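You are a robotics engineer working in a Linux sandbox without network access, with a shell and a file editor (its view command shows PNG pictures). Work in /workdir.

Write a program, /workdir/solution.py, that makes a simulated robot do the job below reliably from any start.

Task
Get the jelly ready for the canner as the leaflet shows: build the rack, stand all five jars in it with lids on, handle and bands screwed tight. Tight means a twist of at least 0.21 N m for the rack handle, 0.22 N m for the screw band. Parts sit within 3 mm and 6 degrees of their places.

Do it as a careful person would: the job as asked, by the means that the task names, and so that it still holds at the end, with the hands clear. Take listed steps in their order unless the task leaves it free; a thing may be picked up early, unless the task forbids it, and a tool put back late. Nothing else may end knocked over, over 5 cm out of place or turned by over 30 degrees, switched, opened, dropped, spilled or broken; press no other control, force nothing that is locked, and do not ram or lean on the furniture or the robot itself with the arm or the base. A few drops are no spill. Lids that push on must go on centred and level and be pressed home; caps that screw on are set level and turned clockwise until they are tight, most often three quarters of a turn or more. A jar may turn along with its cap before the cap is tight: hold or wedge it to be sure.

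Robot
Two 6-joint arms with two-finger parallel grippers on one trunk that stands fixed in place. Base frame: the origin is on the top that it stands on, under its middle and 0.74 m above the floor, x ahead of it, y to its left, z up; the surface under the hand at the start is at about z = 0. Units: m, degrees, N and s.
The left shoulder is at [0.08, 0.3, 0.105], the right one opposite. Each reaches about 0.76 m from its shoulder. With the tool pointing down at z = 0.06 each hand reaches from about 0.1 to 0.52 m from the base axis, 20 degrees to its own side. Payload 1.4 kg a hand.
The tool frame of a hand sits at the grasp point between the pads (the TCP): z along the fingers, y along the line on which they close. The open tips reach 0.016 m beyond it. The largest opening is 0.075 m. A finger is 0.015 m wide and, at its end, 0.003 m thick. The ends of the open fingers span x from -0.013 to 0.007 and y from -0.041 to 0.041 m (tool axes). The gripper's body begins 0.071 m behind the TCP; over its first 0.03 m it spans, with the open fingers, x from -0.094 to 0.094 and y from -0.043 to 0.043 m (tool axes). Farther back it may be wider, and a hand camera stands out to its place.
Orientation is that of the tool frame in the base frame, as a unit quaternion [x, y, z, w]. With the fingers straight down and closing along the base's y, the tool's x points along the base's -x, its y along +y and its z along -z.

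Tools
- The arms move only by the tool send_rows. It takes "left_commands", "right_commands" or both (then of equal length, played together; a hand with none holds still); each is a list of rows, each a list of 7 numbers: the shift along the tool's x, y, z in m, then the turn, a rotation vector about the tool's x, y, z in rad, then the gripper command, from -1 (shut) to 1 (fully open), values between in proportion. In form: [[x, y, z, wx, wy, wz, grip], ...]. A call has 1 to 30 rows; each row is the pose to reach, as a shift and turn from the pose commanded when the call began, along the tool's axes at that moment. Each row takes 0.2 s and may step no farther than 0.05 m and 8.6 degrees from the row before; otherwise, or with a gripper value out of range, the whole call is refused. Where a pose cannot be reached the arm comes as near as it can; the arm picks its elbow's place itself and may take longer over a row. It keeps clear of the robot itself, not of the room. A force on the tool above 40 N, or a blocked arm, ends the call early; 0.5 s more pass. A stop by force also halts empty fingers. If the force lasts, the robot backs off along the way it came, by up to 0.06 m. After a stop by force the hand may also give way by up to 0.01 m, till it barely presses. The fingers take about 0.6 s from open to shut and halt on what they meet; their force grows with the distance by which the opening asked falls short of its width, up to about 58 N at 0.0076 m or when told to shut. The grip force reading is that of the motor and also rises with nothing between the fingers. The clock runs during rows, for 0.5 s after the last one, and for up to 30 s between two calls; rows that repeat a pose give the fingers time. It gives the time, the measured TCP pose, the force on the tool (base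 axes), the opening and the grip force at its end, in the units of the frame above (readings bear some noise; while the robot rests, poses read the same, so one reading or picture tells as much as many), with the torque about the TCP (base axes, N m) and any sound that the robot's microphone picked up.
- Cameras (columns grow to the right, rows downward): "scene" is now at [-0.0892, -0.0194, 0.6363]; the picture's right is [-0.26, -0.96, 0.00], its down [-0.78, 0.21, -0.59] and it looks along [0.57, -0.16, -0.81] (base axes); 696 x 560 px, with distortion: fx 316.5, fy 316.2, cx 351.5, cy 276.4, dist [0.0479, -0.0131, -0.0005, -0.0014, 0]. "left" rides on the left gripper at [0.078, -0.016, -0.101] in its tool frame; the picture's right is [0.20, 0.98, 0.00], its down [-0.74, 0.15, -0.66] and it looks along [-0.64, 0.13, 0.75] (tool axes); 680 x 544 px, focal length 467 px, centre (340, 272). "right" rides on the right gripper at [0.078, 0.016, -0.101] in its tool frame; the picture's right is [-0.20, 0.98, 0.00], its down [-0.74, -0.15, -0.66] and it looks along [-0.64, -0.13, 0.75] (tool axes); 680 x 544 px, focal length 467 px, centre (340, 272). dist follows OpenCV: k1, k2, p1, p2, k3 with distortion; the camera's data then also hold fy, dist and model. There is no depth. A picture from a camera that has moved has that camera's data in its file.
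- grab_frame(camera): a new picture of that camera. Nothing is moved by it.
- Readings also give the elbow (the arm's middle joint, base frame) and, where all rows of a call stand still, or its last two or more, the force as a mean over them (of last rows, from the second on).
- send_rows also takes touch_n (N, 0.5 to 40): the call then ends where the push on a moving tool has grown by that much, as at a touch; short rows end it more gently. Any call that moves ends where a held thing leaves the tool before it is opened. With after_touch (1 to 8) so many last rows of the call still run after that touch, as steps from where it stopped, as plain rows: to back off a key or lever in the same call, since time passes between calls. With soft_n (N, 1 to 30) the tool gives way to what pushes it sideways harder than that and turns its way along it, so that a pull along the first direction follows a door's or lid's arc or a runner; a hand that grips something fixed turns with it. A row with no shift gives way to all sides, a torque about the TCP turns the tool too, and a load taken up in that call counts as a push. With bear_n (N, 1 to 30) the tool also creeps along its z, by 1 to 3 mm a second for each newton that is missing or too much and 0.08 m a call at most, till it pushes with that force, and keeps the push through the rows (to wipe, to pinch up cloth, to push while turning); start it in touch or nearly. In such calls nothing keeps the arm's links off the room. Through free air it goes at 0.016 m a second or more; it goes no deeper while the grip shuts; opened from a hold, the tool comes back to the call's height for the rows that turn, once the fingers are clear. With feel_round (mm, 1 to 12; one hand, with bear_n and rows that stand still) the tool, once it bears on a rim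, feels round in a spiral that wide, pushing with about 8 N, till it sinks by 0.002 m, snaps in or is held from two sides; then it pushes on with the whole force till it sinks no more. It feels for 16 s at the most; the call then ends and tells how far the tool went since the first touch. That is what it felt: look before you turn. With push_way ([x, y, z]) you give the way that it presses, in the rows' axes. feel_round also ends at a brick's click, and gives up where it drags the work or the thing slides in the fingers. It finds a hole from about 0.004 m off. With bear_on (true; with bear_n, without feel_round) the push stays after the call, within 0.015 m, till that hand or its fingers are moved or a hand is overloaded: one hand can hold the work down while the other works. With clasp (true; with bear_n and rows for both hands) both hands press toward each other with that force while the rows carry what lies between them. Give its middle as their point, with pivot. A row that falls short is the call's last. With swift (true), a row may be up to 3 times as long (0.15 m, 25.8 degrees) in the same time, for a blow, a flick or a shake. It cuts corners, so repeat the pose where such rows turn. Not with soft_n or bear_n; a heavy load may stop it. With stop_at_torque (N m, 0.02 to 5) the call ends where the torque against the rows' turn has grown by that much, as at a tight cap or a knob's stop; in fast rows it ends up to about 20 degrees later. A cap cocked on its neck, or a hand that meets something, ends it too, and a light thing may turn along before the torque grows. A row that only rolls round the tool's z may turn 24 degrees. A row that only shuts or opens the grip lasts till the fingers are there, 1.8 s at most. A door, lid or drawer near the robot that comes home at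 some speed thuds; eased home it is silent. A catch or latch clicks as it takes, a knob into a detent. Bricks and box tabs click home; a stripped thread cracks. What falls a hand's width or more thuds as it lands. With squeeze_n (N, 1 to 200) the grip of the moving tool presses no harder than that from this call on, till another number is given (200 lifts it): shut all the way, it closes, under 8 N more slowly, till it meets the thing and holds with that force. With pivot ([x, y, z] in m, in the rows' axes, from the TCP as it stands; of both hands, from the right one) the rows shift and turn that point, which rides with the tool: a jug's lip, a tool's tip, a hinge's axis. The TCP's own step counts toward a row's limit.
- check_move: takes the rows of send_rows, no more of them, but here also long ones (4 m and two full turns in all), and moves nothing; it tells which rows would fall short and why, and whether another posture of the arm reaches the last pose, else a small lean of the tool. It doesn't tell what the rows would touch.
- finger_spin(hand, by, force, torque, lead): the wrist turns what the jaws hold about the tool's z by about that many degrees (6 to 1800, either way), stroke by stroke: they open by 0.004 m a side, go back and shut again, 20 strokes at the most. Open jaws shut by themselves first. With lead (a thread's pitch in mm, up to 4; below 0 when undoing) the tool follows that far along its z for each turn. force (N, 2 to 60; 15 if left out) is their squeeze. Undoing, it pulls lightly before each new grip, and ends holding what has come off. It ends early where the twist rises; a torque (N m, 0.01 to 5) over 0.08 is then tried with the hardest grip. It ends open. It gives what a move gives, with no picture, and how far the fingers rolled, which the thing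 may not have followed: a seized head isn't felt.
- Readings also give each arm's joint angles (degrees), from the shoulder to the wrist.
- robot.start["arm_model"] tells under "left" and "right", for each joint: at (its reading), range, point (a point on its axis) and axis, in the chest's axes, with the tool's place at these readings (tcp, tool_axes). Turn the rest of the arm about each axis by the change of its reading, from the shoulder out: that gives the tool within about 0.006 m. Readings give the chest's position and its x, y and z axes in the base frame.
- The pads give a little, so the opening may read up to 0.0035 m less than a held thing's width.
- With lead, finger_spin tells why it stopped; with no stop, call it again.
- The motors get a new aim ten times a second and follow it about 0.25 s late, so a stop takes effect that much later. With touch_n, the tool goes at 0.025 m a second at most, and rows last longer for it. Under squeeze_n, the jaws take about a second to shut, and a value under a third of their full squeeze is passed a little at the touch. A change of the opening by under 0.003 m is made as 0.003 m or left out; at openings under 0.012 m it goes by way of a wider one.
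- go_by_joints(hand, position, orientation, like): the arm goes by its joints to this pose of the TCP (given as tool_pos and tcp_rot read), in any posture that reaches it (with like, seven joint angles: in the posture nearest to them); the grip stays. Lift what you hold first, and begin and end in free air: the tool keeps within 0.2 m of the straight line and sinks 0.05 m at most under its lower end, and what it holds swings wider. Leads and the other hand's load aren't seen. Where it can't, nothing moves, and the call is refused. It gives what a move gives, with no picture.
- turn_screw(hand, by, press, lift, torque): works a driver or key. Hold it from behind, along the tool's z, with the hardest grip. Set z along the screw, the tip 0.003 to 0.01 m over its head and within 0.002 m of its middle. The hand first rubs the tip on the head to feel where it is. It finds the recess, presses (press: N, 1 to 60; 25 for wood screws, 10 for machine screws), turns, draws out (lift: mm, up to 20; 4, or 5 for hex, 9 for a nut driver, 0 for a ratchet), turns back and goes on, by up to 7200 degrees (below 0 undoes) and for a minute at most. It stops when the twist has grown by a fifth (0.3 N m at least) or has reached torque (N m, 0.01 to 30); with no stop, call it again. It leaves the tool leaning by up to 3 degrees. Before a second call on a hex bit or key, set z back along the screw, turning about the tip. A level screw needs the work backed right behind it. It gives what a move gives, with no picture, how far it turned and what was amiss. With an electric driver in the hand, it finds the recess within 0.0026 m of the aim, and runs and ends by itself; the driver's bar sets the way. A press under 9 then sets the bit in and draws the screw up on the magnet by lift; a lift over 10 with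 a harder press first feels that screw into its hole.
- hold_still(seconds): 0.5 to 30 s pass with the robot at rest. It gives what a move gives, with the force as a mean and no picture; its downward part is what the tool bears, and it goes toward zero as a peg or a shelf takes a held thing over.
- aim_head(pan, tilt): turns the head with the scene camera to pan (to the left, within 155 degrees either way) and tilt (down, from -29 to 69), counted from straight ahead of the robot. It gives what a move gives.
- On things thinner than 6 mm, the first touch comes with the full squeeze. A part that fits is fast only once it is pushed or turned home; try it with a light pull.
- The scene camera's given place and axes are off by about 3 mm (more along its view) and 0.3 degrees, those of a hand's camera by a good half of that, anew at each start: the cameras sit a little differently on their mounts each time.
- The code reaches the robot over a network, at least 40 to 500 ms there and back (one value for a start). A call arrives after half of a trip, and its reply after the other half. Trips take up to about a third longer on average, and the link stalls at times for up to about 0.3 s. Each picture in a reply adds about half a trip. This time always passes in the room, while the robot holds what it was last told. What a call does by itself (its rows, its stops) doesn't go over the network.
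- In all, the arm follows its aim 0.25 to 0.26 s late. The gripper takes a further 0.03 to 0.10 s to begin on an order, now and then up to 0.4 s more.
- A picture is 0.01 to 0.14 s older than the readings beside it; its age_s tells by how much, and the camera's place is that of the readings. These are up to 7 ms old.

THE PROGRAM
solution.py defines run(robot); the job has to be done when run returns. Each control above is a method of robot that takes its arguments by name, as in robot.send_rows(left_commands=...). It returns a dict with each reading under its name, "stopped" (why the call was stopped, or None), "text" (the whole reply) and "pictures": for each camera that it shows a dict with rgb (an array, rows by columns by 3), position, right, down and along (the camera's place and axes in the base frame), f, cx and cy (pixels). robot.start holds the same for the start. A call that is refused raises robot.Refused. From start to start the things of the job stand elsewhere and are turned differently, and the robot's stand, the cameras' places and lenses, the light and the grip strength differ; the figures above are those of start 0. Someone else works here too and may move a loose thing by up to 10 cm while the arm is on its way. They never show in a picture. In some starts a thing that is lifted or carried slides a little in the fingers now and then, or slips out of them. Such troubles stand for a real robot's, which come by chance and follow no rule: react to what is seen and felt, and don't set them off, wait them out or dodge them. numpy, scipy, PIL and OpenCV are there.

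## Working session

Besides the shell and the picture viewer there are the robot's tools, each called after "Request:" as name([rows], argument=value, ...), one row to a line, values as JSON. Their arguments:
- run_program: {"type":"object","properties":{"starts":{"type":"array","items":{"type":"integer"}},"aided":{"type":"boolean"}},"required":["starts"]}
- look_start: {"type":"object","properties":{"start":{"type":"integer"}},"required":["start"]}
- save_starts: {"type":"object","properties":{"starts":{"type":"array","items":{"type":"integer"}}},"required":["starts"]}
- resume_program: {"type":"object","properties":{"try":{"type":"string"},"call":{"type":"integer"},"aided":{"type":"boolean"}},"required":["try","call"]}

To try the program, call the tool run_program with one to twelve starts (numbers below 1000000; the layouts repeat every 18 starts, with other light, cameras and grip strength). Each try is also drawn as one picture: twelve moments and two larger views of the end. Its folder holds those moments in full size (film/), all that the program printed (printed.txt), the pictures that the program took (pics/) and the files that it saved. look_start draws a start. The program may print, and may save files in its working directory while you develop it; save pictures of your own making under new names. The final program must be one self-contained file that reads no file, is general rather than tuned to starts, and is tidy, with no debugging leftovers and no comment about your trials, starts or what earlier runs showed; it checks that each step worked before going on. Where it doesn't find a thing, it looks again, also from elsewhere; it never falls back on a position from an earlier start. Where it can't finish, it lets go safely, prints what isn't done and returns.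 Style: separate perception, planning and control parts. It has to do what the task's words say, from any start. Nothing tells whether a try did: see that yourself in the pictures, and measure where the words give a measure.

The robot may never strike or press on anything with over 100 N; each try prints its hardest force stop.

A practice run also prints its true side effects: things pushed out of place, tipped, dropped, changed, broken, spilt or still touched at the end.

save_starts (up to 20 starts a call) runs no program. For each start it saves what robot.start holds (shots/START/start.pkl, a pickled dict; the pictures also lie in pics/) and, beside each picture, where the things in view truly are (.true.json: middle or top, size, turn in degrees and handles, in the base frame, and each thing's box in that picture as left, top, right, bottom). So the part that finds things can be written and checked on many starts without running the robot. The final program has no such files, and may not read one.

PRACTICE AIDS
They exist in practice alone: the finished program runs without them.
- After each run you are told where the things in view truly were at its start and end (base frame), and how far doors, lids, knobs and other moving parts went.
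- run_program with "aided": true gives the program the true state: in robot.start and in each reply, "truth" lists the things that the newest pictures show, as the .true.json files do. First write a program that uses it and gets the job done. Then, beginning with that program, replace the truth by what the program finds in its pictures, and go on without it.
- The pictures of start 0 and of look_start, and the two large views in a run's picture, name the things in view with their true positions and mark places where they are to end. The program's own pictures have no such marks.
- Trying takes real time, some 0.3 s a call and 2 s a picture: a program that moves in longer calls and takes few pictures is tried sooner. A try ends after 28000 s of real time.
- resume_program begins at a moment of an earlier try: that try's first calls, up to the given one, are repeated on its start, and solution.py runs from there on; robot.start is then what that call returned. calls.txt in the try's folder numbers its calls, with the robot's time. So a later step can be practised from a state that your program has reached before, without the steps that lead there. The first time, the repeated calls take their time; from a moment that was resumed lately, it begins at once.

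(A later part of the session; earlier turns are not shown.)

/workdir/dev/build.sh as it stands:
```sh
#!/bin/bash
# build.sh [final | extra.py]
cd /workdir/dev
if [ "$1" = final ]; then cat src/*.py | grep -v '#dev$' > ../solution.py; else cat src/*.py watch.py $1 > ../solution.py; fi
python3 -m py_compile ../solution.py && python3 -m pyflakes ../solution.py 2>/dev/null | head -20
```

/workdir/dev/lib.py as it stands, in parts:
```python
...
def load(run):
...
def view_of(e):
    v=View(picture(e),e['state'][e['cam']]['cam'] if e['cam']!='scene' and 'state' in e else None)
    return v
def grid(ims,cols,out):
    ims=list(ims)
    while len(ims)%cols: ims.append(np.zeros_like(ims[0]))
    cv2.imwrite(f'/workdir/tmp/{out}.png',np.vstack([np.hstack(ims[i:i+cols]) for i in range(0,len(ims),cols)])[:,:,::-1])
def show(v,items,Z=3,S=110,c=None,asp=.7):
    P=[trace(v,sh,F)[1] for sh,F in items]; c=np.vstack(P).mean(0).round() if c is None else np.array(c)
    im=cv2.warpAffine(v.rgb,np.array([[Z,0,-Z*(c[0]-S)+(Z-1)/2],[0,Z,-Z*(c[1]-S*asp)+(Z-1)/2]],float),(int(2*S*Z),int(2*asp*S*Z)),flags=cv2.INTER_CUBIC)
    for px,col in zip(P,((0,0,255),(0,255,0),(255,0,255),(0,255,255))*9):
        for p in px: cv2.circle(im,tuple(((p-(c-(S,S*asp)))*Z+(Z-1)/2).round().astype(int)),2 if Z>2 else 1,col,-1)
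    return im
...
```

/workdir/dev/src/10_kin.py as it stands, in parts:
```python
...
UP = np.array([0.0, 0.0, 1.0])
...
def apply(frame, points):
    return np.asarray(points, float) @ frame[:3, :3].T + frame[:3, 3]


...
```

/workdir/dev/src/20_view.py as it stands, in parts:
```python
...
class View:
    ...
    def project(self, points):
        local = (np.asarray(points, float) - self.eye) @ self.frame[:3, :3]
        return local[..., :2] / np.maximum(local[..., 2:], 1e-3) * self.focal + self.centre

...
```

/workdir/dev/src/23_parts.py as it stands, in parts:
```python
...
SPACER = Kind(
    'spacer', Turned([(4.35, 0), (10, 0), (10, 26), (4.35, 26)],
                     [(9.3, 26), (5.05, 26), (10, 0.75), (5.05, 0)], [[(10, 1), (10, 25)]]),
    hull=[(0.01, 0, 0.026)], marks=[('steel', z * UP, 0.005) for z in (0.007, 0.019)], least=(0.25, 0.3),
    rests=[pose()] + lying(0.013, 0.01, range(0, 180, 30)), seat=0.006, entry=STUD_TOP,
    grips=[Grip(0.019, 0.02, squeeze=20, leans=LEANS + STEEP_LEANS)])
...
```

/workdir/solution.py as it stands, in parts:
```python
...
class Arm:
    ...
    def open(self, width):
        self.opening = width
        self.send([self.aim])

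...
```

```bash
cd /workdir/dev; cat src/50_job.py
```

```text
# ---------------------------------------------------------------------------
# The job
# ---------------------------------------------------------------------------

ATTEMPTS = 6
RUN_DOWN = np.radians(700)    # more than a band takes from the top of its thread to the lid


class Job:
    def __init__(self, robot):
        self.link, self.world = Link(robot), World()
        self.hands = {side: Hand(self.link, side, self.world) for side in SIDES}
        self.head_home = self.head = tuple(robot.start['head pan, tilt'])

    @property
    def planner(self):
        return Planner(self.world, {side: hand.model for side, hand in self.hands.items()})

    def use(self, side):
        """One hand, with the other out of its way."""
        self.hands[opposite(side)].park()
        return self.hands[side]

    # Looking about

    def head_view(self, pan=0, tilt=0):
        aim = self.head_home[0] + pan, min(self.head_home[1] + tilt, 68)
        if aim != self.head:
            self.head = aim
            self.link.call('aim_head', pan=aim[0], tilt=aim[1])
        view = View(self.link.picture('scene'))
        hide_robot(view, self.hands.values())
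        return view

    def head_views(self):
        yield from (self.head_view(*aim) for aim in ((0, 0), (30, 8), (-30, 8), (0, -15)))

    def hand_views(self, side, tools, room):
        for tool in tools:
            if self.hands[side].mover.crowding(tool, room)[0] < 2:
                self.use(side).go(tool, room)
                yield self.hands[side].look()

    def all_views(self):
        """Views of the table, the likeliest to show something new first."""
        for hand in self.hands.values():
            hand.park()
        heads = self.head_views()
        yield next(heads)
        for side in SIDES:
            yield from self.hand_views(side, list(lookouts(side))[:1], Room(self.world.columns()))
        for side in SIDES:
            self.hands[side].park()
        yield from heads
        for side in SIDES:
            yield from self.hand_views(side, list(lookouts(side))[1:], Room(self.world.columns()))

    def search(self, kinds):
        """Looks about till no part of these kinds is missing."""
        views = self.all_views()
        while any(map(self.world.missing, kinds)):
            if (view := next(views, None)) is None:
                self.world.ghosts.clear()
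                break
            self.world.update(view)
            note('survey', world=self.world)  #dev

    # Getting ready

    def clear_view(self):
        """Lifts the hands and swings the arms aside."""
        for swing in (0, 1):
            for hand in self.hands.values():
                q = solve_joints(hand.side, parked(hand.side)) * (swing, 1, 1, 1, 1, 1)
                hand.drive([hand.q, q], 5 + 9 * swing)

    def find_table(self):
        for view in self.head_views():
            if self.world.find_furniture(view):
                self.world.update(view)
                note('survey', world=self.world)  #dev
                return True
        raise Setback("the rack plate, the mats or the leaflet don't show")

    def calibrate(self):
        """Finds out, by looking at the plate in several postures, where the hands and their cameras truly are."""
        middle, sightings, mounts = self.world.rack[:3, 3], [], {}
        room = Room([(outline, radius + 0.015, height + 0.025) for outline, radius, height in self.world.columns()])
        for side, hand in self.hands.items():
            views, count = [], len(sightings)
            for view in self.hand_views(side, plate_lookouts(hand.model, middle), room):
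                views.append(view)
                if sighting := sight_plate(view, middle):
                    read = solve_joints(side, view.told @ inverse(camera_mount(side)))
                    sightings.append(dict(side=side, read=read, ways=hand.ways.copy(), plate=sighting[0]))
            hand.go(parked(side), room)
            mounts[side] = find_mount(side, views) if len(sightings) > count + 3 else None
            if mounts[side] is None:
                self.find_table()
                raise Setback(f"the {side} hand's camera doesn't show the plate and the fingers well enough")
        models, plate, errors = calibrate(sightings, mounts)
        note('calibrated', errors=errors * 1e3, moved=(plate[:2, 3] - middle[:2]) * 1e3, truth=('plate', plate))  #dev
        if errors.max() > 0.004:
            self.find_table()
            raise Setback('the sightings of the plate disagree')
        for side, hand in self.hands.items():
            hand.model = models[side]
        self.world.rack = plate @ RACK_ON_PLATE
        return True

    # The steps of the leaflet

    def install(self, kind):
        """Gets one more part of a kind into the rack. Returns its place."""
        world = self.world
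        for _ in range(5):
            world.update(self.head_view())
            self.search([kind])
            if (hop := self.planner.next_hop(kind, world.open_places(kind))) is None:
                world.doubt(kind)
                raise Setback(f'no {kind.name} is within reach')
            note('HOP', kind.name, hop=hop)  #dev
            hand, hop.part.frame = self.use(hop.side), hop.frame
            hand.take(hop.part, hop.grip, hop.tool)
            hand.move(lifted(hop.part.frame, hand.tool), 0.012)
            if hop.spot.place is None:
                hand.set_down(hop.spot)
            else:
                hand.put_in(hop.spot.place, self.planner.seat_room(kind, hop.spot.place))
                self.check_seat(hand, kind, hop.spot.place)
                return hop.spot.place
        raise Setback(f'the {kind.name} gets no nearer to its place')

    def check_seat(self, hand, kind, place):
        """Looks how a part sits in the rack."""
        view = hand.look()
        off = measure_seated(view, self.world, kind, place)
        note('SEATED', kind.name, place=place, off=off, truth=(kind, self.world.rack @ self.world.placed[kind, place]), truth2=(JAR if kind in (LID, BAND) else 'plate', self.world.rack @ self.world.placed[kind, place]))  #dev

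    def strokes(self, kind, place, **options):
        part = Part(kind, self.world.rack @ self.world.placed[kind, place])
        if (turning := self.planner.turning(kind, place, part.frame)) is None:
            raise Setback(f'no room to turn the {kind.name}')
        side, tool, angle = turning
        note('TURNING', side, deg=np.degrees(angle), q=np.degrees(solve_joints(side, tool)))  #dev
        return self.use(side), self.hands[side].strokes(part, place, tool, angle, **options)

    def tighten_handle(self):
        """Screws the handle down till it stops a stroke, and the next one at once."""
        hand, strokes = self.strokes(HANDLE, 0, step=0.075, stop_at_torque=HANDLE_TWIST)
        total, stopped = 0, False
        for made, whole in strokes:
            if stopped and not whole and made < 0.35:
                break
            total, stopped = total + made, not whole
            if total > 14 * np.pi:
                raise Setback("the handle doesn't get tight")
        hand.retreat(0.025)
        self.world.tight.add((HANDLE, 0))
        note('HANDLE TIGHT', total=np.degrees(total))  #dev
        self.check_seat(hand, DIVIDER, 0)
        return True

    def run_down(self, place):
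        """Screws a band down as far as it goes before the jar turns along."""
        hand, strokes = self.strokes(BAND, place)
        for total in itertools.accumulate(made for made, _ in strokes):
            if total > RUN_DOWN:
                return hand.retreat(0.025)

    def lift_jar(self, place):
        """Takes a jar out of its ring by its band. Returns the hand and where the other one is to meet it."""
        jar = Part(SEALED_JAR, self.world.rack @ self.world.placed[JAR, place])
        room = self.planner.seat_room(JAR, place)
        for side, tool in self.planner.lifts(place)[:4]:
            if meeting := self.planner.meeting(side, inverse(tool) @ jar.frame, room):
                break
        else:
            raise Setback('the hands find no place to meet')
        note('LIFT', side, q=np.degrees(solve_joints(side, tool)), meet=meeting[0])  #dev
        hand = self.use(side)
        hand.take(jar, SEALED_JAR.grips[0], tool, (0.03,))
        start = hand.tool
        hand.move(backed(start, 0, 0.011), 0.006)
        if not jar_follows(hand.look(), jar.frame, hand.tool @ hand.cargo.frame):
            hand.move(start, 0.006)
            hand.let_go()
            raise Setback("the band hasn't caught its thread")
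        self.world.lift(place)
        hand.move(backed(start, 0, JAR.entry - JAR.seat + HOVER), 0.008)
        return hand, meeting

    def tighten_band(self, place):
        """Runs a band down, then tightens it while the other hand holds the jar, and stands the jar back."""
        self.run_down(place)
        twister, (tool, hold) = self.lift_jar(place)
        holder = self.hands[opposite(twister.side)]
        twister.go(tool)
        twister.see_cargo()
        jar = Part(SEALED_JAR, twister.tool @ twister.cargo.frame)
        holder.opening = GLASS_GRIP.opening
        holder.go(backed(jar.frame @ hold, APPROACH), self.room_beside(twister))
        for back in (APPROACH / 2, 0):
            if (seen := locate_carried(holder.look(), twister, jar.frame)) is not None:
                jar.frame = seen
            if back:
                holder.move(backed(jar.frame @ hold, back))
        holder.close_on(jar, GLASS_GRIP, jar.frame @ hold, GLASS_GRIP.squeeze)
        if tight := wring(twister, holder):
            self.world.tight.add((BAND, place))
        self.withdraw(holder)
        twister.put_in(place, self.planner.seat_room(JAR, place))
        if not tight:
            raise Setback("the band doesn't get tight")
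        self.check_seat(twister, JAR, place)
        return True

    def room_beside(self, hand):
        return Room(self.world.columns(), hand.mover.body(hand.tool, hand.q))

    def withdraw(self, hand):
        """Takes an empty hand away from whatever it is at, and parks it."""
        if travel(hand.tool, parked(hand.side)) > 0.08:
            if hand.opening < hand.width:
                hand.press(0)
                hand.open(min(hand.width + 0.02, FULL_OPENING))
            hand.retreat(APPROACH)
            hand.go(parked(hand.side), self.room_beside(self.hands[opposite(hand.side)]))

    # Setbacks

    def recover(self):
        """Sets down what a hand still holds and gets both arms out of the way."""
        for hand in sorted(self.hands.values(), key=lambda hand: hand.cargo is not None):
            if hand.cargo and not hand.holds(hand.grip):
                hand.cargo, hand.load = None, 0.0
            elif hand.cargo and hand.cargo.kind is SEALED_JAR:
                hand.put_in(self.world.lifted, self.planner.seat_room(JAR, self.world.lifted))
            elif hand.cargo:
                if (spot := self.planner.nearest_rest(hand.side, hand.cargo, hand.grip)) is None:
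                    raise Setback(f'no room to set the {hand.cargo.kind.name} down')
                hand.set_down(spot)
            self.withdraw(hand)

    def persist(self, step, *arguments):
        """Tries a step till it works. Returns what it does, or None."""
        for attempt in range(ATTEMPTS):
            try:
                if attempt and self.world.rack is not None:
                    self.recover()
                return step(*arguments)
            except Setback as setback:
                print(f'Setback: {setback}.')
                note('SETBACK', str(setback), trace=True)  #dev
        return None

    def work(self):
        self.clear_view()
        if not (self.persist(self.find_table) and self.persist(self.calibrate)):
            return
        self.persist(self.search, KINDS)
        for kind in KINDS:
            while self.world.open_places(kind):
                if (place := self.persist(self.install, kind)) is None:
                    break
                if kind is HANDLE:
                    self.persist(self.tighten_handle)
                if kind is BAND:
                    self.persist(self.tighten_band, place)

    def finish(self):
        """Lets go, clears the hands and says what is left undone."""
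        if self.world.rack is not None:
            self.persist(self.recover)
        undone = self.world.undone()
        print('Not done: ' + '; '.join(undone) + '.' if undone else 'The rack is built and all five jars are sealed.')


def run(robot):
    job = Job(robot)
    watch(job)  #dev
    try:
        job.work()
    except Setback as setback:
        print(f'Setback: {setback}.')
    job.finish()
```

```bash
cd /workdir/dev; cat > lint.py <<'EOF'
import ast, builtins, dis, sys, types, re
src = open('/workdir/solution.py').read()
ns = {}; exec(compile(src, 'solution.py', 'exec'), ns)
used = set(); attrs = set()
def walk(code):
    for i in dis.get_instructions(code):
        if i.opname in ('LOAD_GLOBAL', 'LOAD_NAME'):
            used.add(i.argval)
            if i.opname == 'LOAD_GLOBAL' and i.argval not in ns and not hasattr(builtins, i.argval): print('undefined', i.argval, code.co_name, code.co_firstlineno)
        if i.opname in ('LOAD_ATTR', 'LOAD_METHOD'): attrs.add(i.argval)
    for c in code.co_consts:
        if isinstance(c, types.CodeType): walk(c)
walk(compile(src, 's', 'exec'))
print('unused globals', [k for k in ns if k not in used and not k.startswith('__') and k != 'run'])
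tree = ast.parse(src)
defined = set()
for n in ast.walk(tree):
    if isinstance(n, ast.ClassDef):
        for m in n.body:
            if isinstance(m, ast.FunctionDef):
                defined.add(m.name)
                if m.name not in attrs and not m.name.startswith('__'): print('unused method', n.name, m.name)
            if isinstance(m, ast.AnnAssign): defined.add(m.target.id)
    if isinstance(n, ast.Attribute) and isinstance(n.ctx, ast.Store): defined.add(n.attr)
    if isinstance(n, ast.FunctionDef):
        stored = {x.id for x in ast.walk(n) if isinstance(x, ast.Name) and isinstance(x.ctx, ast.Store)} | {a.arg for a in n.args.args}
        loaded = {x.id for x in ast.walk(n) if isinstance(x, ast.Name) and isinstance(x.ctx, ast.Load)}
        if (u := stored - loaded - {'_', 'self'}): print('unused local', n.name, u)
own = ('self', 'world', 'hand', 'twister', 'holder', 'hop', 'part', 'kind', 'grip', 'spot', 'mover', 'room', 'view', 'overview', 'model')
for n in ast.walk(tree):
    if isinstance(n, ast.Attribute) and isinstance(n.ctx, ast.Load):
        base = n.value.id if isinstance(n.value, ast.Name) else n.value.attr if isinstance(n.value, ast.Attribute) else None
        if base in own + ('planner', 'cargo', 'link') and n.attr not in defined and not n.attr.isupper(): print('attr?', base, n.attr, n.lineno)
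print('long lines', [k + 1 for k, l in enumerate(src.split('\n')) if len(l) > 120 and not l.endswith('#dev')][:60])
EOF
./build.sh; python3 lint.py; ls ../runs | tail -3
```

```text
unused globals []
unused local picking_poses {'kind'}
unused local outline {'eye'}
long lines [341, 567, 683, 684, 814, 871, 918, 942, 959, 984, 994, 1070, 1095, 1156, 1276, 1299, 1425, 1451, 1463, 1558, 1560, 2028, 2373, 2376, 2378, 2379, 2380, 2381, 2382, 2385, 2391, 2392, 2403, 2404, 2414]
033_start2
034_start2
035_start2
```

Request:
run_program(starts=[2,5], aided=true)

```text
start 2: the program ran to its end; ended at 321 s after 130 calls; force stops 0; side effects: none; picture: runs/036_start2/film.png
truly, at the start (base frame, m): canning rack plate middle [0.345, -0.128, 0.026], turned -2.0 degrees; rack spacer middle [0.394, -0.289, 0.021], turned 89.0 degrees; jar divider middle [0.396, -0.416, 0.015], turned -90.0 degrees; small jelly jar middle [0.472, 0.253, 0.039], turned -90.0 degrees; flat jar lid middle [0.397, 0.077, 0.019], turned -90.0 degrees; small jelly jar middle [0.472, 0.165, 0.039], turned -90.0 degrees; flat jar lid middle [0.322, 0.253, 0.019], turned -90.0 degrees; small jelly jar middle [0.472, 0.077, 0.039], turned -90.0 degrees; flat jar lid middle [0.322, 0.165, 0.019], turned -90.0 degrees; small jelly jar middle [0.397, 0.253, 0.039], turned -90.0 degrees; flat jar lid middle [0.322, 0.077, 0.019], turned -90.0 degrees; small jelly jar middle [0.397, 0.165, 0.039], turned -90.0 degrees; flat jar lid middle [0.247, 0.253, 0.019], turned -90.0 degrees; rack handle middle [0.476, -0.528, 0.064], turned -90.0 degrees; screw band middle [0.199, 0.17, 0.012], turned 175.0 degrees; screw band middle [0.15, 0.085, 0.007], turned -103.0 degrees
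truly, at the end (base frame, m): canning rack plate middle [0.345, -0.128, 0.026], turned -2.0 degrees; rack spacer middle [0.24, 0.064, 0.017], turned -50.0 degrees; jar divider middle [0.396, -0.416, 0.015], turned -90.0 degrees; small jelly jar middle [0.472, 0.253, 0.039], turned -90.0 degrees; flat jar lid middle [0.397, 0.077, 0.019], turned -90.0 degrees; small jelly jar middle [0.472, 0.165, 0.039], turned -90.0 degrees; flat jar lid middle [0.322, 0.253, 0.019], turned -90.0 degrees; small jelly jar middle [0.472, 0.077, 0.039], turned -90.0 degrees; flat jar lid middle [0.322, 0.165, 0.019], turned -90.0 degrees; small jelly jar middle [0.397, 0.253, 0.039], turned -90.0 degrees; flat jar lid middle [0.322, 0.077, 0.019], turned -90.0 degrees; small jelly jar middle [0.397, 0.165, 0.039], turned -90.0 degrees; flat jar lid middle [0.247, 0.253, 0.019], turned -90.0 degrees; rack handle middle [0.476, -0.528, 0.064], turned -90.0 degrees; screw band middle [0.199, 0.17, 0.012], turned 175.0 degrees; screw band middle [0.15, 0.085, 0.007], turned -103.0 degrees
Setback: the spacer is not where it was.
Setback: no spacer is within reach.
Setback: no spacer is within reach.
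Setback: no spacer is within reach.
Setback: no spacer is within reach.
Setback: no spacer is within reach.
Not done: 1 of 1 spacers not in the rack; 1 of 1 dividers not in the rack; 1 of 1 handles not in the rack; 5 of 5 jars not in the rack; 5 of 5 lids not in the rack; 5 of 5 bands not in the rack.
t=321 calls=130 pics=45 real=291

start 5: the program ran to its end; ended at 277 s after 111 calls; force stops 0; side effects: none; picture: runs/036_start5/film.png
truly, at the start (base frame, m): canning rack plate middle [0.358, 0.164, 0.026], turned -84.0 degrees; rack spacer middle [0.502, 0.064, 0.013], turned 107.0 degrees; jar divider middle [0.406, -0.125, 0.015], turned -90.0 degrees; small jelly jar middle [0.509, 0.556, 0.039], turned -12.0 degrees; flat jar lid middle [0.397, 0.377, 0.019], turned -90.0 degrees; small jelly jar middle [0.486, 0.449, 0.039], turned -169.0 degrees; flat jar lid middle [0.322, 0.553, 0.019], turned -90.0 degrees; small jelly jar middle [0.493, 0.348, 0.039], turned -43.0 degrees; flat jar lid middle [0.322, 0.465, 0.019], turned -90.0 degrees; small jelly jar middle [0.397, 0.553, 0.039], turned -90.0 degrees; flat jar lid middle [0.322, 0.377, 0.019], turned -90.0 degrees; small jelly jar middle [0.389, 0.438, 0.039], turned 179.0 degrees; flat jar lid middle [0.247, 0.553, 0.019], turned -90.0 degrees; rack handle middle [0.335, -0.258, 0.016], turned -133.0 degrees; screw band middle [0.061, 0.549, 0.007], turned 25.0 degrees; screw band middle [0.238, 0.333, 0.015], turned 34.0 degrees
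truly, at the end (base frame, m): canning rack plate middle [0.358, 0.164, 0.026], turned -84.0 degrees; rack spacer middle [0.502, 0.064, 0.013], turned 107.0 degrees; jar divider middle [0.406, -0.125, 0.015], turned -90.0 degrees; small jelly jar middle [0.509, 0.556, 0.039], turned -12.0 degrees; flat jar lid middle [0.397, 0.377, 0.019], turned -90.0 degrees; small jelly jar middle [0.486, 0.449, 0.039], turned -169.0 degrees; flat jar lid middle [0.322, 0.553, 0.019], turned -90.0 degrees; small jelly jar middle [0.493, 0.348, 0.039], turned -43.0 degrees; flat jar lid middle [0.322, 0.465, 0.019], turned -90.0 degrees; small jelly jar middle [0.397, 0.553, 0.039], turned -90.0 degrees; flat jar lid middle [0.322, 0.377, 0.019], turned -90.0 degrees; small jelly jar middle [0.389, 0.438, 0.039], turned 179.0 degrees; flat jar lid middle [0.247, 0.553, 0.019], turned -90.0 degrees; rack handle middle [0.335, -0.258, 0.016], turned -133.0 degrees; screw band middle [0.061, 0.549, 0.007], turned 25.0 degrees; screw band middle [0.238, 0.333, 0.015], turned 34.0 degrees
Setback: the spacer is not where it was.
Setback: no spacer is within reach.
Setback: no spacer is within reach.
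Setback: no spacer is within reach.
Setback: no spacer is within reach.
Setback: no spacer is within reach.
Not done: 1 of 1 spacers not in the rack; 1 of 1 dividers not in the rack; 1 of 1 handles not in the rack; 5 of 5 jars not in the rack; 5 of 5 lids not in the rack; 5 of 5 bands not in the rack.
t=274 calls=111 pics=48 real=248
```

```bash
cd /workdir; cat runs/036_start2/notes.txt | cut -c1-260; echo; cat runs/036_start5/notes.txt | cut -c1-260; cat dev/lib.py
```

```text
   15 #5 p1 survey j(476,78) j(400,166) j(400,254) j(477,168) j(475,255) b(151,85) b(197,169) b(266,-412) b(202,-341) h(479,-524) d(390,-420) l(249,253) l(324,166) l(399,78) l(323,254) l(324,78) s_(402,-289)
   15 #5 p1 go legs=[126] (269,-10,170.0 t170)
   31 #8 p2 go legs=[10] (331,-28,160.0 t167)
   33 #10 p3 go legs=[7] (333,-89,150.0 t155)
   35 #12 p4 go legs=[18] (247,23,210.0 t155)
   38 #14 p5 go legs=[18] (318,-99,150.0 t155)
   42 #16 p6 go legs=[7] (262,-74,160.0 t167)
   44 #18 p7 go legs=[9] (280,-27,140.0 t173)
   46 #20 p8 go legs=[7, 118] (-69,620,205.3 t160)
   62 #23 p8 go legs=[101] (227,-199,170.0 t170)
   74 #26 p9 go legs=[18] (270,-105,160.0 t168)
   77 #28 p10 go legs=[8] (307,-130,150.0 t155)
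   79 #30 p11 go legs=[19] (193,-220,210.0 t155)
   83 #32 p12 go legs=[19] (325,-160,150.0 t155)
   86 #34 p13 go legs=[8] (330,-205,160.0 t168)
   88 #36 p14 go legs=[13] (279,-168,140.0 t175)
   91 #38 p15 go legs=[100] (-69,-620,205.3 t160)
  103 #40 p15 calibrated errors=[0.21 0.58 0.54 0.25 0.76 0.58 0.25 0.55 0.16 0.17 0.60 0.29 0.57 0.22] moved=[-2.3 -3.3] T[pla +0,+2 z0 y-2 t0]
  103 #41 p16 survey j(476,78) j(400,166) j(400,254) j(477,168) j(475,255) b(151,85) b(197,169) b(266,-412) b(202,-341) h(479,-524) d(390,-420) l(249,253) l(324,166) l(399,78) l(323,254) l(324,78) s_(402,-289)
  106 #43 p17 survey j(476,78) j(400,166) j(400,254) j(477,168) j(475,255) b(151,85) b(197,169) b(266,-412) b(202,-341) b(179,-487) h(479,-524) d(390,-420) l(249,253) l(324,166) l(399,78) l(323,254) l(324,78) s_(402,-289)
  109 #45 p18 HOP spacer left grip0 lean-38 from (408,-300,17.5 t90) to None (235,57,8.0 t0) cost 5.8 q[-60  63 -45 -70   0   0]
  109 #45 p18 go legs=[121, 47] (372,-237,59.6 t128)
  134 #49 p19 locate spacer fit=0.36 (401,-308,19.6 t90) moved=(-7.3 -8.2 2.0|-0.0 -0.0 -1.4) T[spa -1,+8 z8 y89 t0]
  134 #49 p19 go legs=[5] (378,-265,43.1 t128)
  136 #51 p20 locate spacer fit=0.38 (403,-307,22.9 t90) moved=(1.7 0.6 3.3|-0.0 -0.0 3.5) T[spa -2,+7 z8 y89 t0]
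  139 #53 p20 at miss=(-2.2 0.1 1.2|0.5 0.1 -0.2)
  141 #54 p20 shut width=18.60
  143 #55 p20 go legs=[9, 42] (231,47,59.7 t144)
  150 #58 p21 in hand spacer fit=0.38 moved=(-3.3 -0.1 -2.7|-0.0 -2.6 -0.0)
  150 #58 p21 in hand spacer fit=0.42 moved=(-2.8 0.0 -3.2|0.0 -2.3 0.0)
  165 #71 p21 descend lags=[-1.19 -0.30 -0.65 0.62 -0.50 0.45 -1.09 0.16 -1.32 0.01 0.35 1.84]
  165 #71 p21 set down (234,62,0.3 t3) T[spa +5,+5 z5 y-56 t94]
  169 #75 p22 HOP spacer right grip0 lean0 from (235,57,8.0 t0) to 0 (345,-130,6.0 t0) cost 0.7 q[ 63  40 -20 -21   0   3]
  169 #75 p22 go legs=[3, 24, 120] (-69,620,205.3 t160)
  190 #79 p22 go legs=[139] (235,57,95.0 t180)
  205 #83 p23 locate spacer fit=0.31 (239,63,8.9 t0) moved=(4.5 6.0 0.9|-0.3 0.3 0.0) T[spa +0,+1 z4 y-50 t90]
  205 #83 p23 SETBACK the spacer is not where it was take:1895 < install:2198 < persist:2325
  205 #83 p23 go legs=[139] (-69,-620,205.3 t160)
  221 #88 p25 survey j(476,78) j(400,166) j(400,254) j(477,168) j(475,255) b(151,85) b(197,169) b(266,-412) b(202,-341) b(179,-487) h(479,-524) d(390,-420) l(249,253) l(324,166) l(399,78) l(323,254) l(324,78)
  225 #90 p26 survey j(476,78) j(400,166) j(400,254) j(477,168) j(475,255) b(151,85) b(197,169) b(266,-412) b(202,-341) b(179,-487) h(479,-524) d(390,-420) l(249,253) l(324,166) l(399,78) l(323,254) l(324,78)
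  228 #92 p27 survey j(476,78) j(400,166) j(400,254) j(477,168) j(475,255) b(151,85) b(197,169) b(266,-412) b(202,-341) b(179,-487) h(487,-532) d(390,-420) l(249,253) l(324,166) l(399,78) l(323,254) l(324,78) s_(500,223)
  228 #92 p27 SETBACK no spacer is within reach install:2195 < persist:2325
  231 #94 p28 SETBACK no spacer is within reach install:2195 < persist:2325
  231 #95 p29 SETBACK no spacer is within reach install:2195 < persist:2325
  231 #97 p31 survey j(476,78) j(400,166) j(400,254) j(477,168) j(475,255) b(151,85) b(197,169) b(266,-412) b(202,-341) b(179,-487) h(487,-532) d(390,-420) l(249,253) l(324,166) l(399,78) l(323,254) l(324,78)
  238 #99 p32 survey j(476,78) j(400,166) j(400,254) j(477,168) j(475,255) b(151,85) b(197,169) b(266,-412) b(202,-341) b(179,-487) h(487,-532) d(390,-420) l(249,253) l(324,166) l(399,78) l(323,254) l(324,78)
  241 #101 p33 survey j(476,78) j(400,166) j(400,254) j(477,168) j(475,255) b(151,85) b(197,169) b(266,-412) b(202,-341) b(179,-487) h(487,-532) d(390,-420) l(249,253) l(324,166) l(399,78) l(323,254) l(324,78)
  244 #103 p34 survey j(476,78) j(400,166) j(400,254) j(477,168) j(475,255) b(151,85) b(197,169) b(266,-412) b(202,-341) b(179,-487) h(487,-532) d(390,-420) l(249,253) l(324,166) l(399,78) l(323,254) l(324,78)
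  244 #103 p34 go legs=[38] (230,594,200.0 t160)
  250 #105 p35 survey j(476,78) j(400,166) j(400,254) j(477,168) j(475,255) b(151,85) b(197,169) b(266,-412) b(202,-341) b(179,-487) h(487,-532) d(390,-420) l(249,253) l(324,166) l(399,78) l(323,254) l(324,78)
  250 #105 p35 go legs=[39] (399,330,200.0 t160)
  256 #107 p36 survey j(476,78) j(400,166) j(400,254) j(477,168) j(475,255) b(151,85) b(197,169) b(266,-412) b(202,-341) b(179,-487) h(487,-532) d(390,-420) l(249,253) l(324,166) l(399,78) l(323,254) l(324,78)
  256 #107 p36 go legs=[39] (279,40,200.0 t160)
  261 #109 p37 survey j(476,78) j(400,166) j(400,254) j(477,168) j(475,255) b(151,85) b(197,169) b(266,-412) b(202,-341) b(179,-487) h(487,-532) d(390,-420) l(249,253) l(324,166) l(399,78) l(323,254) l(324,78) s_(475,-538)
  261 #109 p37 SETBACK no spacer is within reach install:2195 < persist:2325
  264 #110 p37 go legs=[113] (-69,620,205.3 t160)
  278 #115 p39 survey j(476,78) j(400,166) j(400,254) j(477,168) j(475,255) b(151,85) b(197,169) b(266,-412) b(202,-341) b(179,-487) h(487,-532) d(390,-420) l(249,253) l(324,166) l(399,78) l(323,254) l(324,78)
  282 #117 p40 survey j(476,78) j(400,166) j(400,254) j(477,168) j(475,255) b(151,85) b(197,169) b(266,-412) b(202,-341) b(179,-487) h(487,-532) d(390,-420) l(249,253) l(324,166) l(399,78) l(323,254) l(324,78)
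  286 #119 p41 survey j(476,78) j(400,166) j(400,254) j(477,168) j(475,255) b(151,85) b(197,169) b(266,-412) b(202,-341) b(179,-487) h(487,-532) d(390,-420) l(249,253) l(324,166) l(399,78) l(323,254) l(324,78)
  288 #121 p42 survey j(476,78) j(400,166) j(400,254) j(477,168) j(475,255) b(151,85) b(197,169) b(266,-412) b(202,-341) b(179,-487) h(487,-532) d(390,-420) l(249,253) l(324,166) l(399,78) l(323,254) l(324,78)
  288 #121 p42 go legs=[38] (230,594,200.0 t160)
  294 #123 p43 survey j(476,78) j(400,166) j(400,254) j(477,168) j(475,255) b(151,85) b(197,169) b(266,-412) b(202,-341) b(179,-487) h(487,-532) d(390,-420) l(249,253) l(324,166) l(399,78) l(323,254) l(324,78)
  294 #123 p43 go legs=[39] (399,330,200.0 t160)
  300 #125 p44 survey j(476,78) j(400,166) j(400,254) j(477,168) j(475,255) b(151,85) b(197,169) b(266,-412) b(202,-341) b(179,-487) h(487,-532) d(390,-420) l(249,253) l(324,166) l(399,78) l(323,254) l(324,78)
  300 #125 p44 go legs=[39] (279,40,200.0 t160)
  305 #127 p45 survey j(476,78) j(400,166) j(400,254) j(477,168) j(475,255) b(151,85) b(197,169) b(266,-412) b(202,-341) b(179,-487) h(487,-532) d(390,-420) l(249,253) l(324,166) l(399,78) l(323,254) l(324,78) s_(477,-540)
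  305 #127 p45 SETBACK no spacer is within reach install:2195 < persist:2325
  309 #128 p45 go legs=[113] (-69,620,205.3 t160)

   16 #5 p1 survey j(400,551) j(383,428) j(488,447) j(512,554) j(496,345) b(230,-146) b(145,-198) b(133,-67) b(242,335) h_(331,-260) d(397,-128) l(323,550) l(323,374) l(247,550) l(322,462) l(397,374) s_(507,58)
   16 #5 p1 go legs=[97] (230,220,170.0 t170)
   29 #8 p2 go legs=[18] (334,237,160.0 t168)
   32 #10 p3 go legs=[8] (332,192,150.0 t155)
   34 #12 p4 go legs=[19] (194,237,210.0 t155)
   37 #14 p5 go legs=[19] (317,160,150.0 t155)
   40 #16 p6 go legs=[9] (283,129,160.0 t168)
   43 #18 p7 go legs=[13] (285,194,140.0 t175)
   46 #20 p8 go legs=[96] (-69,620,205.3 t160)
   57 #22 p8 go legs=[131] (270,26,170.0 t169)
   72 #26 p9 go legs=[9] (259,92,160.0 t166)
   74 #28 p10 go legs=[8] (322,125,150.0 t155)
   77 #30 p11 go legs=[17] (259,9,210.0 t155)
   80 #32 p12 go legs=[17] (339,114,150.0 t155)
   82 #34 p13 go legs=[8] (335,42,160.0 t166)
   85 #36 p14 go legs=[8] (281,43,140.0 t173)
   87 #38 p15 go legs=[136] (-69,-620,205.3 t160)
  102 #41 p15 calibrated errors=[1.08 0.52 0.23 0.33 0.33 0.11 0.66 0.36 0.33 0.73 0.45 1.57 0.48 0.40] moved=[1.37 -0.24] T[pla -0,+4 z0 y-84 t0]
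  102 #42 p16 survey j(400,551) j(383,428) j(488,447) j(512,554) j(496,345) b(230,-146) b(145,-198) b(133,-67) b(242,335) h_(331,-260) d(397,-128) l(323,550) l(323,374) l(247,550) l(322,462) l(397,374) s_(507,58)
  102 #42 p16 go legs=[38] (135,-430,150.0 t173)
  109 #44 p17 survey j(400,551) j(383,428) j(488,447) j(512,554) j(496,345) b(230,-146) b(145,-198) b(133,-67) b(242,335) h_(331,-260) d(397,-128) l(323,550) l(323,374) l(247,550) l(322,462) l(397,374) s_(507,58)
  109 #44 p17 go legs=[38] (-69,-620,205.3 t160)
  116 #47 p18 survey j(400,551) j(383,428) j(488,447) j(512,554) j(496,345) b(230,-146) b(145,-198) b(133,-67) b(242,335) h_(331,-260) d(397,-128) l(323,550) l(323,374) l(247,550) l(322,462) l(397,374) s_(507,58)
  119 #49 p19 survey j(400,551) j(383,428) j(488,447) j(512,554) j(496,345) b(230,-146) b(145,-198) b(133,-67) b(242,335) h_(331,-260) d(397,-128) l(323,550) l(323,374) l(247,550) l(322,462) l(397,374) s_(507,58)
  121 #51 p20 survey j(400,551) j(383,428) j(488,447) j(512,554) j(496,345) b(230,-146) b(145,-198) b(133,-67) b(242,335) h_(331,-260) d(397,-128) l(323,550) l(323,374) l(247,550) l(322,462) l(397,374) s_(507,58)
  121 #51 p20 go legs=[37] (230,594,200.0 t160)
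  126 #53 p21 survey j(400,551) j(383,428) j(488,447) j(512,554) j(496,345) b(230,-146) b(145,-198) b(133,-67) b(242,335) h_(331,-260) d(397,-128) l(323,550) l(323,374) l(247,550) l(322,462) l(397,374) s_(507,58)
  126 #53 p21 go legs=[39] (399,330,200.0 t160)
  132 #55 p22 survey j(400,551) j(383,428) j(488,447) j(512,554) j(496,345) b(230,-146) b(145,-198) b(133,-67) b(242,335) h_(331,-260) d(397,-128) l(323,550) l(323,374) l(247,550) l(322,462) l(397,374) s_(507,58)
  132 #55 p22 go legs=[39] (279,40,200.0 t160)
  138 #57 p23 survey j(400,551) j(383,428) j(488,447) j(512,554) j(496,345) b(230,-146) b(145,-198) b(133,-67) b(242,335) h_(331,-260) d(397,-128) l(323,550) l(323,374) l(247,550) l(322,462) l(397,374) s_(507,58)
  138 #57 p23 go legs=[114] (-69,620,205.3 t160)
  151 #59 p23 go legs=[76] (209,-313,150.0 t173)
  160 #62 p24 survey j(400,551) j(383,428) j(488,447) j(512,554) j(496,345) b(230,-146) b(145,-198) b(133,-67) b(242,335) h_(331,-260) d(397,-128) l(323,550) l(323,374) l(247,550) l(322,462) l(397,374) s_(507,58)
  160 #62 p24 go legs=[21] (156,-185,150.0 t173)
  164 #64 p25 survey j(400,551) j(383,428) j(488,447) j(512,554) j(496,345) b(230,-146) b(145,-198) b(133,-67) b(242,335) h_(331,-260) d(397,-128) l(323,550) l(323,374) l(247,550) l(322,462) l(397,374) s_(507,58)
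  164 #64 p25 go legs=[76] (230,-594,200.0 t160)
  174 #67 p26 survey j(400,551) j(383,428) j(488,447) j(512,554) j(496,345) b(230,-146) b(145,-198) b(133,-67) b(242,335) h_(331,-260) d(397,-128) l(323,550) l(323,374) l(247,550) l(322,462) l(397,374) s_(507,58)
  174 #67 p26 go legs=[39] (399,-330,200.0 t160)
  180 #69 p27 survey j(400,551) j(383,428) j(488,447) j(512,554) j(496,345) b(230,-146) b(145,-198) b(133,-67) b(242,335) h_(331,-260) d(397,-128) l(323,550) l(323,374) l(247,550) l(322,462) l(397,374) s_(507,58)
  180 #69 p27 go legs=[39] (279,-40,200.0 t160)
  186 #71 p28 survey j(400,551) j(383,428) j(488,447) j(512,554) j(496,345) b(230,-146) b(145,-198) b(133,-67) b(242,335) h_(331,-260) d(397,-128) l(323,550) l(323,374) l(247,550) l(397,374) l(330,466) s_(507,58)
  188 #73 p29 HOP spacer right grip0 lean-45 from (520,58,9.7 t90) to None (280,-18,8.0 t0) cost 5.9 q[ 46  47 -19 -63  31  36]
  188 #73 p29 go legs=[33] (453,58,57.4 t135)
  199 #75 p30 locate spacer fit=0.41 (518,55,9.0 t90) moved=(-2.3 -2.6 -0.7|-0.0 -0.1 -2.3) T[spa -3,+8 z0 y107 t0]
  199 #75 p30 go legs=[4] (472,57,35.5 t135)
  201 #77 p31 locate spacer fit=0.35 (518,55,9.0 t90) moved=(-0.0 -0.6 -0.0|0.0 0.0 -2.1) T[spa -3,+8 z0 y107 t0]
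  201 #77 p31 SETBACK the spacer is not where it was take:1895 < install:2198 < persist:2325
  203 #78 p31 go legs=[156] (-69,-620,205.3 t160)
  220 #83 p33 survey j(400,551) j(383,428) j(488,447) j(512,554) j(496,345) b(230,-146) b(145,-198) b(133,-67) b(242,335) h_(331,-260) d(397,-128) l(323,550) l(323,374) l(247,550) l(397,374) l(330,466)
  220 #83 p33 go legs=[37] (135,-430,150.0 t173)
  227 #85 p34 survey j(400,551) j(383,428) j(488,447) j(512,554) j(496,345) b(230,-146) b(145,-198) b(133,-67) b(242,335) h_(331,-260) d(397,-128) l(323,550) l(323,374) l(247,550) l(397,374) l(330,466)
  227 #85 p34 go legs=[37] (-69,-620,205.3 t160)
  234 #88 p35 survey j(400,551) j(383,428) j(488,447) j(512,554) j(496,345) b(230,-146) b(145,-198) b(133,-67) b(242,335) h_(331,-260) d(397,-128) l(323,550) l(323,374) l(247,550) l(397,374) l(330,466)
  237 #90 p36 survey j(400,551) j(383,428) j(488,447) j(512,554) j(496,345) b(230,-146) b(145,-198) b(133,-67) b(242,335) h_(331,-260) d(397,-128) l(323,550) l(323,374) l(247,550) l(397,374) l(330,466) s_(487,586)
  237 #90 p36 SETBACK no spacer is within reach install:2195 < persist:2325
  240 #93 p38 survey j(400,551) j(383,428) j(488,447) j(512,554) j(496,345) b(230,-146) b(145,-198) b(133,-67) b(242,335) h_(331,-260) d(397,-128) l(323,550) l(323,374) l(247,550) l(397,374) l(330,466)
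  240 #93 p38 go legs=[37] (135,-430,150.0 t173)
  247 #95 p39 survey j(400,551) j(383,428) j(488,447) j(512,554) j(496,345) b(230,-146) b(145,-198) b(133,-67) b(242,335) h_(331,-260) d(397,-128) l(323,550) l(323,374) l(247,550) l(397,374) l(330,466)
  247 #95 p39 go legs=[37] (-69,-620,205.3 t160)
  254 #98 p40 survey j(400,551) j(383,428) j(488,447) j(512,554) j(496,345) b(230,-146) b(145,-198) b(133,-67) b(242,335) h_(331,-260) d(397,-128) l(323,550) l(323,374) l(247,550) l(397,374) l(330,466) s_(495,583)
  254 #98 p40 SETBACK no spacer is within reach install:2195 < persist:2325
  257 #101 p42 survey j(400,551) j(383,428) j(488,447) j(512,554) j(496,345) b(230,-146) b(145,-198) b(133,-67) b(242,335) h_(331,-260) d(397,-128) l(323,550) l(323,374) l(247,550) l(397,374) l(330,466)
  257 #101 p42 go legs=[37] (135,-430,150.0 t173)
  264 #103 p43 survey j(400,551) j(383,428) j(488,447) j(512,554) j(496,345) b(230,-146) b(145,-198) b(133,-67) b(242,335) h_(331,-260) d(397,-128) l(323,550) l(323,374) l(247,550) l(397,374) l(330,466)
  264 #103 p43 go legs=[37] (-69,-620,205.3 t160)
  271 #106 p44 survey j(400,551) j(383,428) j(488,447) j(512,554) j(496,345) b(230,-146) b(145,-198) b(133,-67) b(242,335) h_(331,-260) d(397,-128) l(323,550) l(323,374) l(247,550) l(397,374) l(330,466) s_(497,589)
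  271 #106 p44 SETBACK no spacer is within reach install:2195 < persist:2325
  274 #109 p46 survey j(400,551) j(383,428) j(488,447) j(512,554) j(496,345) b(230,-146) b(145,-198) b(133,-67) b(242,335) h_(331,-260) d(397,-128) l(323,550) l(323,374) l(247,550) l(397,374) l(330,466) s_(488,586)
  274 #109 p46 SETBACK no spacer is within reach install:2195 < persist:2325
  274 #111 p48 survey j(400,551) j(383,428) j(488,447) j(512,554) j(496,345) b(230,-146) b(145,-198) b(133,-67) b(242,335) h_(331,-260) d(397,-128) l(323,550) l(323,374) l(247,550) l(397,374) l(330,466) s_(488,586)
  274 #111 p48 SETBACK no spacer is within reach install:2195 < persist:2325
import sys, glob, os, pickle, cv2, numpy as np
np.set_printoptions(precision=3,suppress=True,linewidth=190)
exec(''.join(open(f).read() for f in sorted(glob.glob('/workdir/dev/src/*.py'))))
def load(run):
    run=sorted(glob.glob(f'/workdir/runs/{run}*'))[0]
    log=pickle.load(open(run+'/log.pkl','rb'))
    fs=sorted([f for f in glob.glob(f'{run}/pics/*.png') if not os.path.basename(f).startswith('000_')],key=lambda f:int(os.path.basename(f).split('_')[0]))
    pics=[e for e in log if 'pic' in e]
    fs=fs[len(fs)-len(pics):]
    for e,f in zip(pics,fs):
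        e['cam']=list(e['pic'])[0]; e['p']=e['pic'][e['cam']]; e['file']=f
    return log,[None]+pics
def picture(e): return dict(e['p'],rgb=cv2.imread(e['file'])[:,:,::-1].copy())
def view_of(e):
    v=View(picture(e),e['state'][e['cam']]['cam'] if e['cam']!='scene' and 'state' in e else None)
    return v
def grid(ims,cols,out):
    ims=list(ims)
    while len(ims)%cols: ims.append(np.zeros_like(ims[0]))
    cv2.imwrite(f'/workdir/tmp/{out}.png',np.vstack([np.hstack(ims[i:i+cols]) for i in range(0,len(ims),cols)])[:,:,::-1])
def show(v,items,Z=3,S=110,c=None,asp=.7):
    P=[trace(v,sh,F)[1] for sh,F in items]; c=np.vstack(P).mean(0).round() if c is None else np.array(c)
    im=cv2.warpAffine(v.rgb,np.array([[Z,0,-Z*(c[0]-S)+(Z-1)/2],[0,Z,-Z*(c[1]-S*asp)+(Z-1)/2]],float),(int(2*S*Z),int(2*asp*S*Z)),flags=cv2.INTER_CUBIC)
    for px,col in zip(P,((0,0,255),(0,255,0),(255,0,255),(0,255,255))*9):
        for p in px: cv2.circle(im,tuple(((p-(c-(S,S*asp)))*Z+(Z-1)/2).round().astype(int)),2 if Z>2 else 1,col,-1)
    return im
def hview(e):
    v=view_of(e); st=e['state'][e['cam']]; hide_hand(v,st['tool'],st['width']); return v,st['tool']
```

```bash
cd /workdir; cat > tmp/a.py <<'EOF'
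exec(open('/workdir/dev/lib.py').read())
ims=[]
for run,ps in (('036_start2',(1,19,20,23)),('036_start5',(1,30,31,27))):
    log,P=load(run)
    for n in ps:
        e=P[n]; v=view_of(e)
        tr=[t for t in e['truth'] if 'spacer' in t['name']]
        sp=[p for p in e['world']['loose'] if p[0]=='spacer'] 
        if not sp: sp=[p for p in P[n+1]['world']['loose'] if p[0]=='spacer']
        print(n,e['cam'],tr, sp[0][1][:3,3])
        F=sp[0][1]
        c=v.project(apply(F,0.013*UP))
        Z,S=(12,20) if e['cam']=='scene' else (3,80)
        ims.append(show(v,[(SPACER.shape,F)],Z,S,c.round(),1))
grid(ims,4,'out')
EOF
python3 tmp/a.py
```

```text
1 scene [{'name': 'rack spacer', 'centre': [0.394, -0.289, 0.021], 'size': [0.02, 0.02, 0.026], 'yaw': 89.0, 'tilt': 0, 'foot_top_z': [0.008, 0.034]}] [ 0.408 -0.3    0.018]
19 left [{'name': 'rack spacer', 'centre': [0.394, -0.289, 0.021], 'size': [0.02, 0.02, 0.026], 'yaw': 89.0, 'tilt': 0, 'foot_top_z': [0.008, 0.034]}] [ 0.408 -0.3    0.018]
20 left [{'name': 'rack spacer', 'centre': [0.394, -0.289, 0.021], 'size': [0.02, 0.02, 0.026], 'yaw': 89.0, 'tilt': 0, 'foot_top_z': [0.008, 0.034]}] [ 0.401 -0.308  0.02 ]
23 right [{'name': 'rack spacer', 'centre': [0.24, 0.064, 0.017], 'size': [0.02, 0.02, 0.026], 'yaw': -50.0, 'tilt': 90, 'foot_top_z': [0.004, 0.03]}] [0.235 0.057 0.008]
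1 scene [{'name': 'rack spacer', 'centre': [0.502, 0.064, 0.013], 'size': [0.02, 0.02, 0.026], 'yaw': 107.0, 'tilt': 0, 'foot_top_z': [0.0, 0.026]}] [0.494 0.058 0.01 ]
30 right [{'name': 'rack spacer', 'centre': [0.502, 0.064, 0.013], 'size': [0.02, 0.02, 0.026], 'yaw': 107.0, 'tilt': 0, 'foot_top_z': [0.0, 0.026]}] [0.52  0.058 0.01 ]
31 right [{'name': 'rack spacer', 'centre': [0.502, 0.064, 0.013], 'size': [0.02, 0.02, 0.026], 'yaw': 107.0, 'tilt': 0, 'foot_top_z': [0.0, 0.026]}] [0.518 0.055 0.009]
27 right [{'name': 'rack spacer', 'centre': [0.502, 0.064, 0.013], 'size': [0.02, 0.02, 0.026], 'yaw': 107.0, 'tilt': 0, 'foot_top_z': [0.0, 0.026]}] [0.494 0.058 0.01 ]
```

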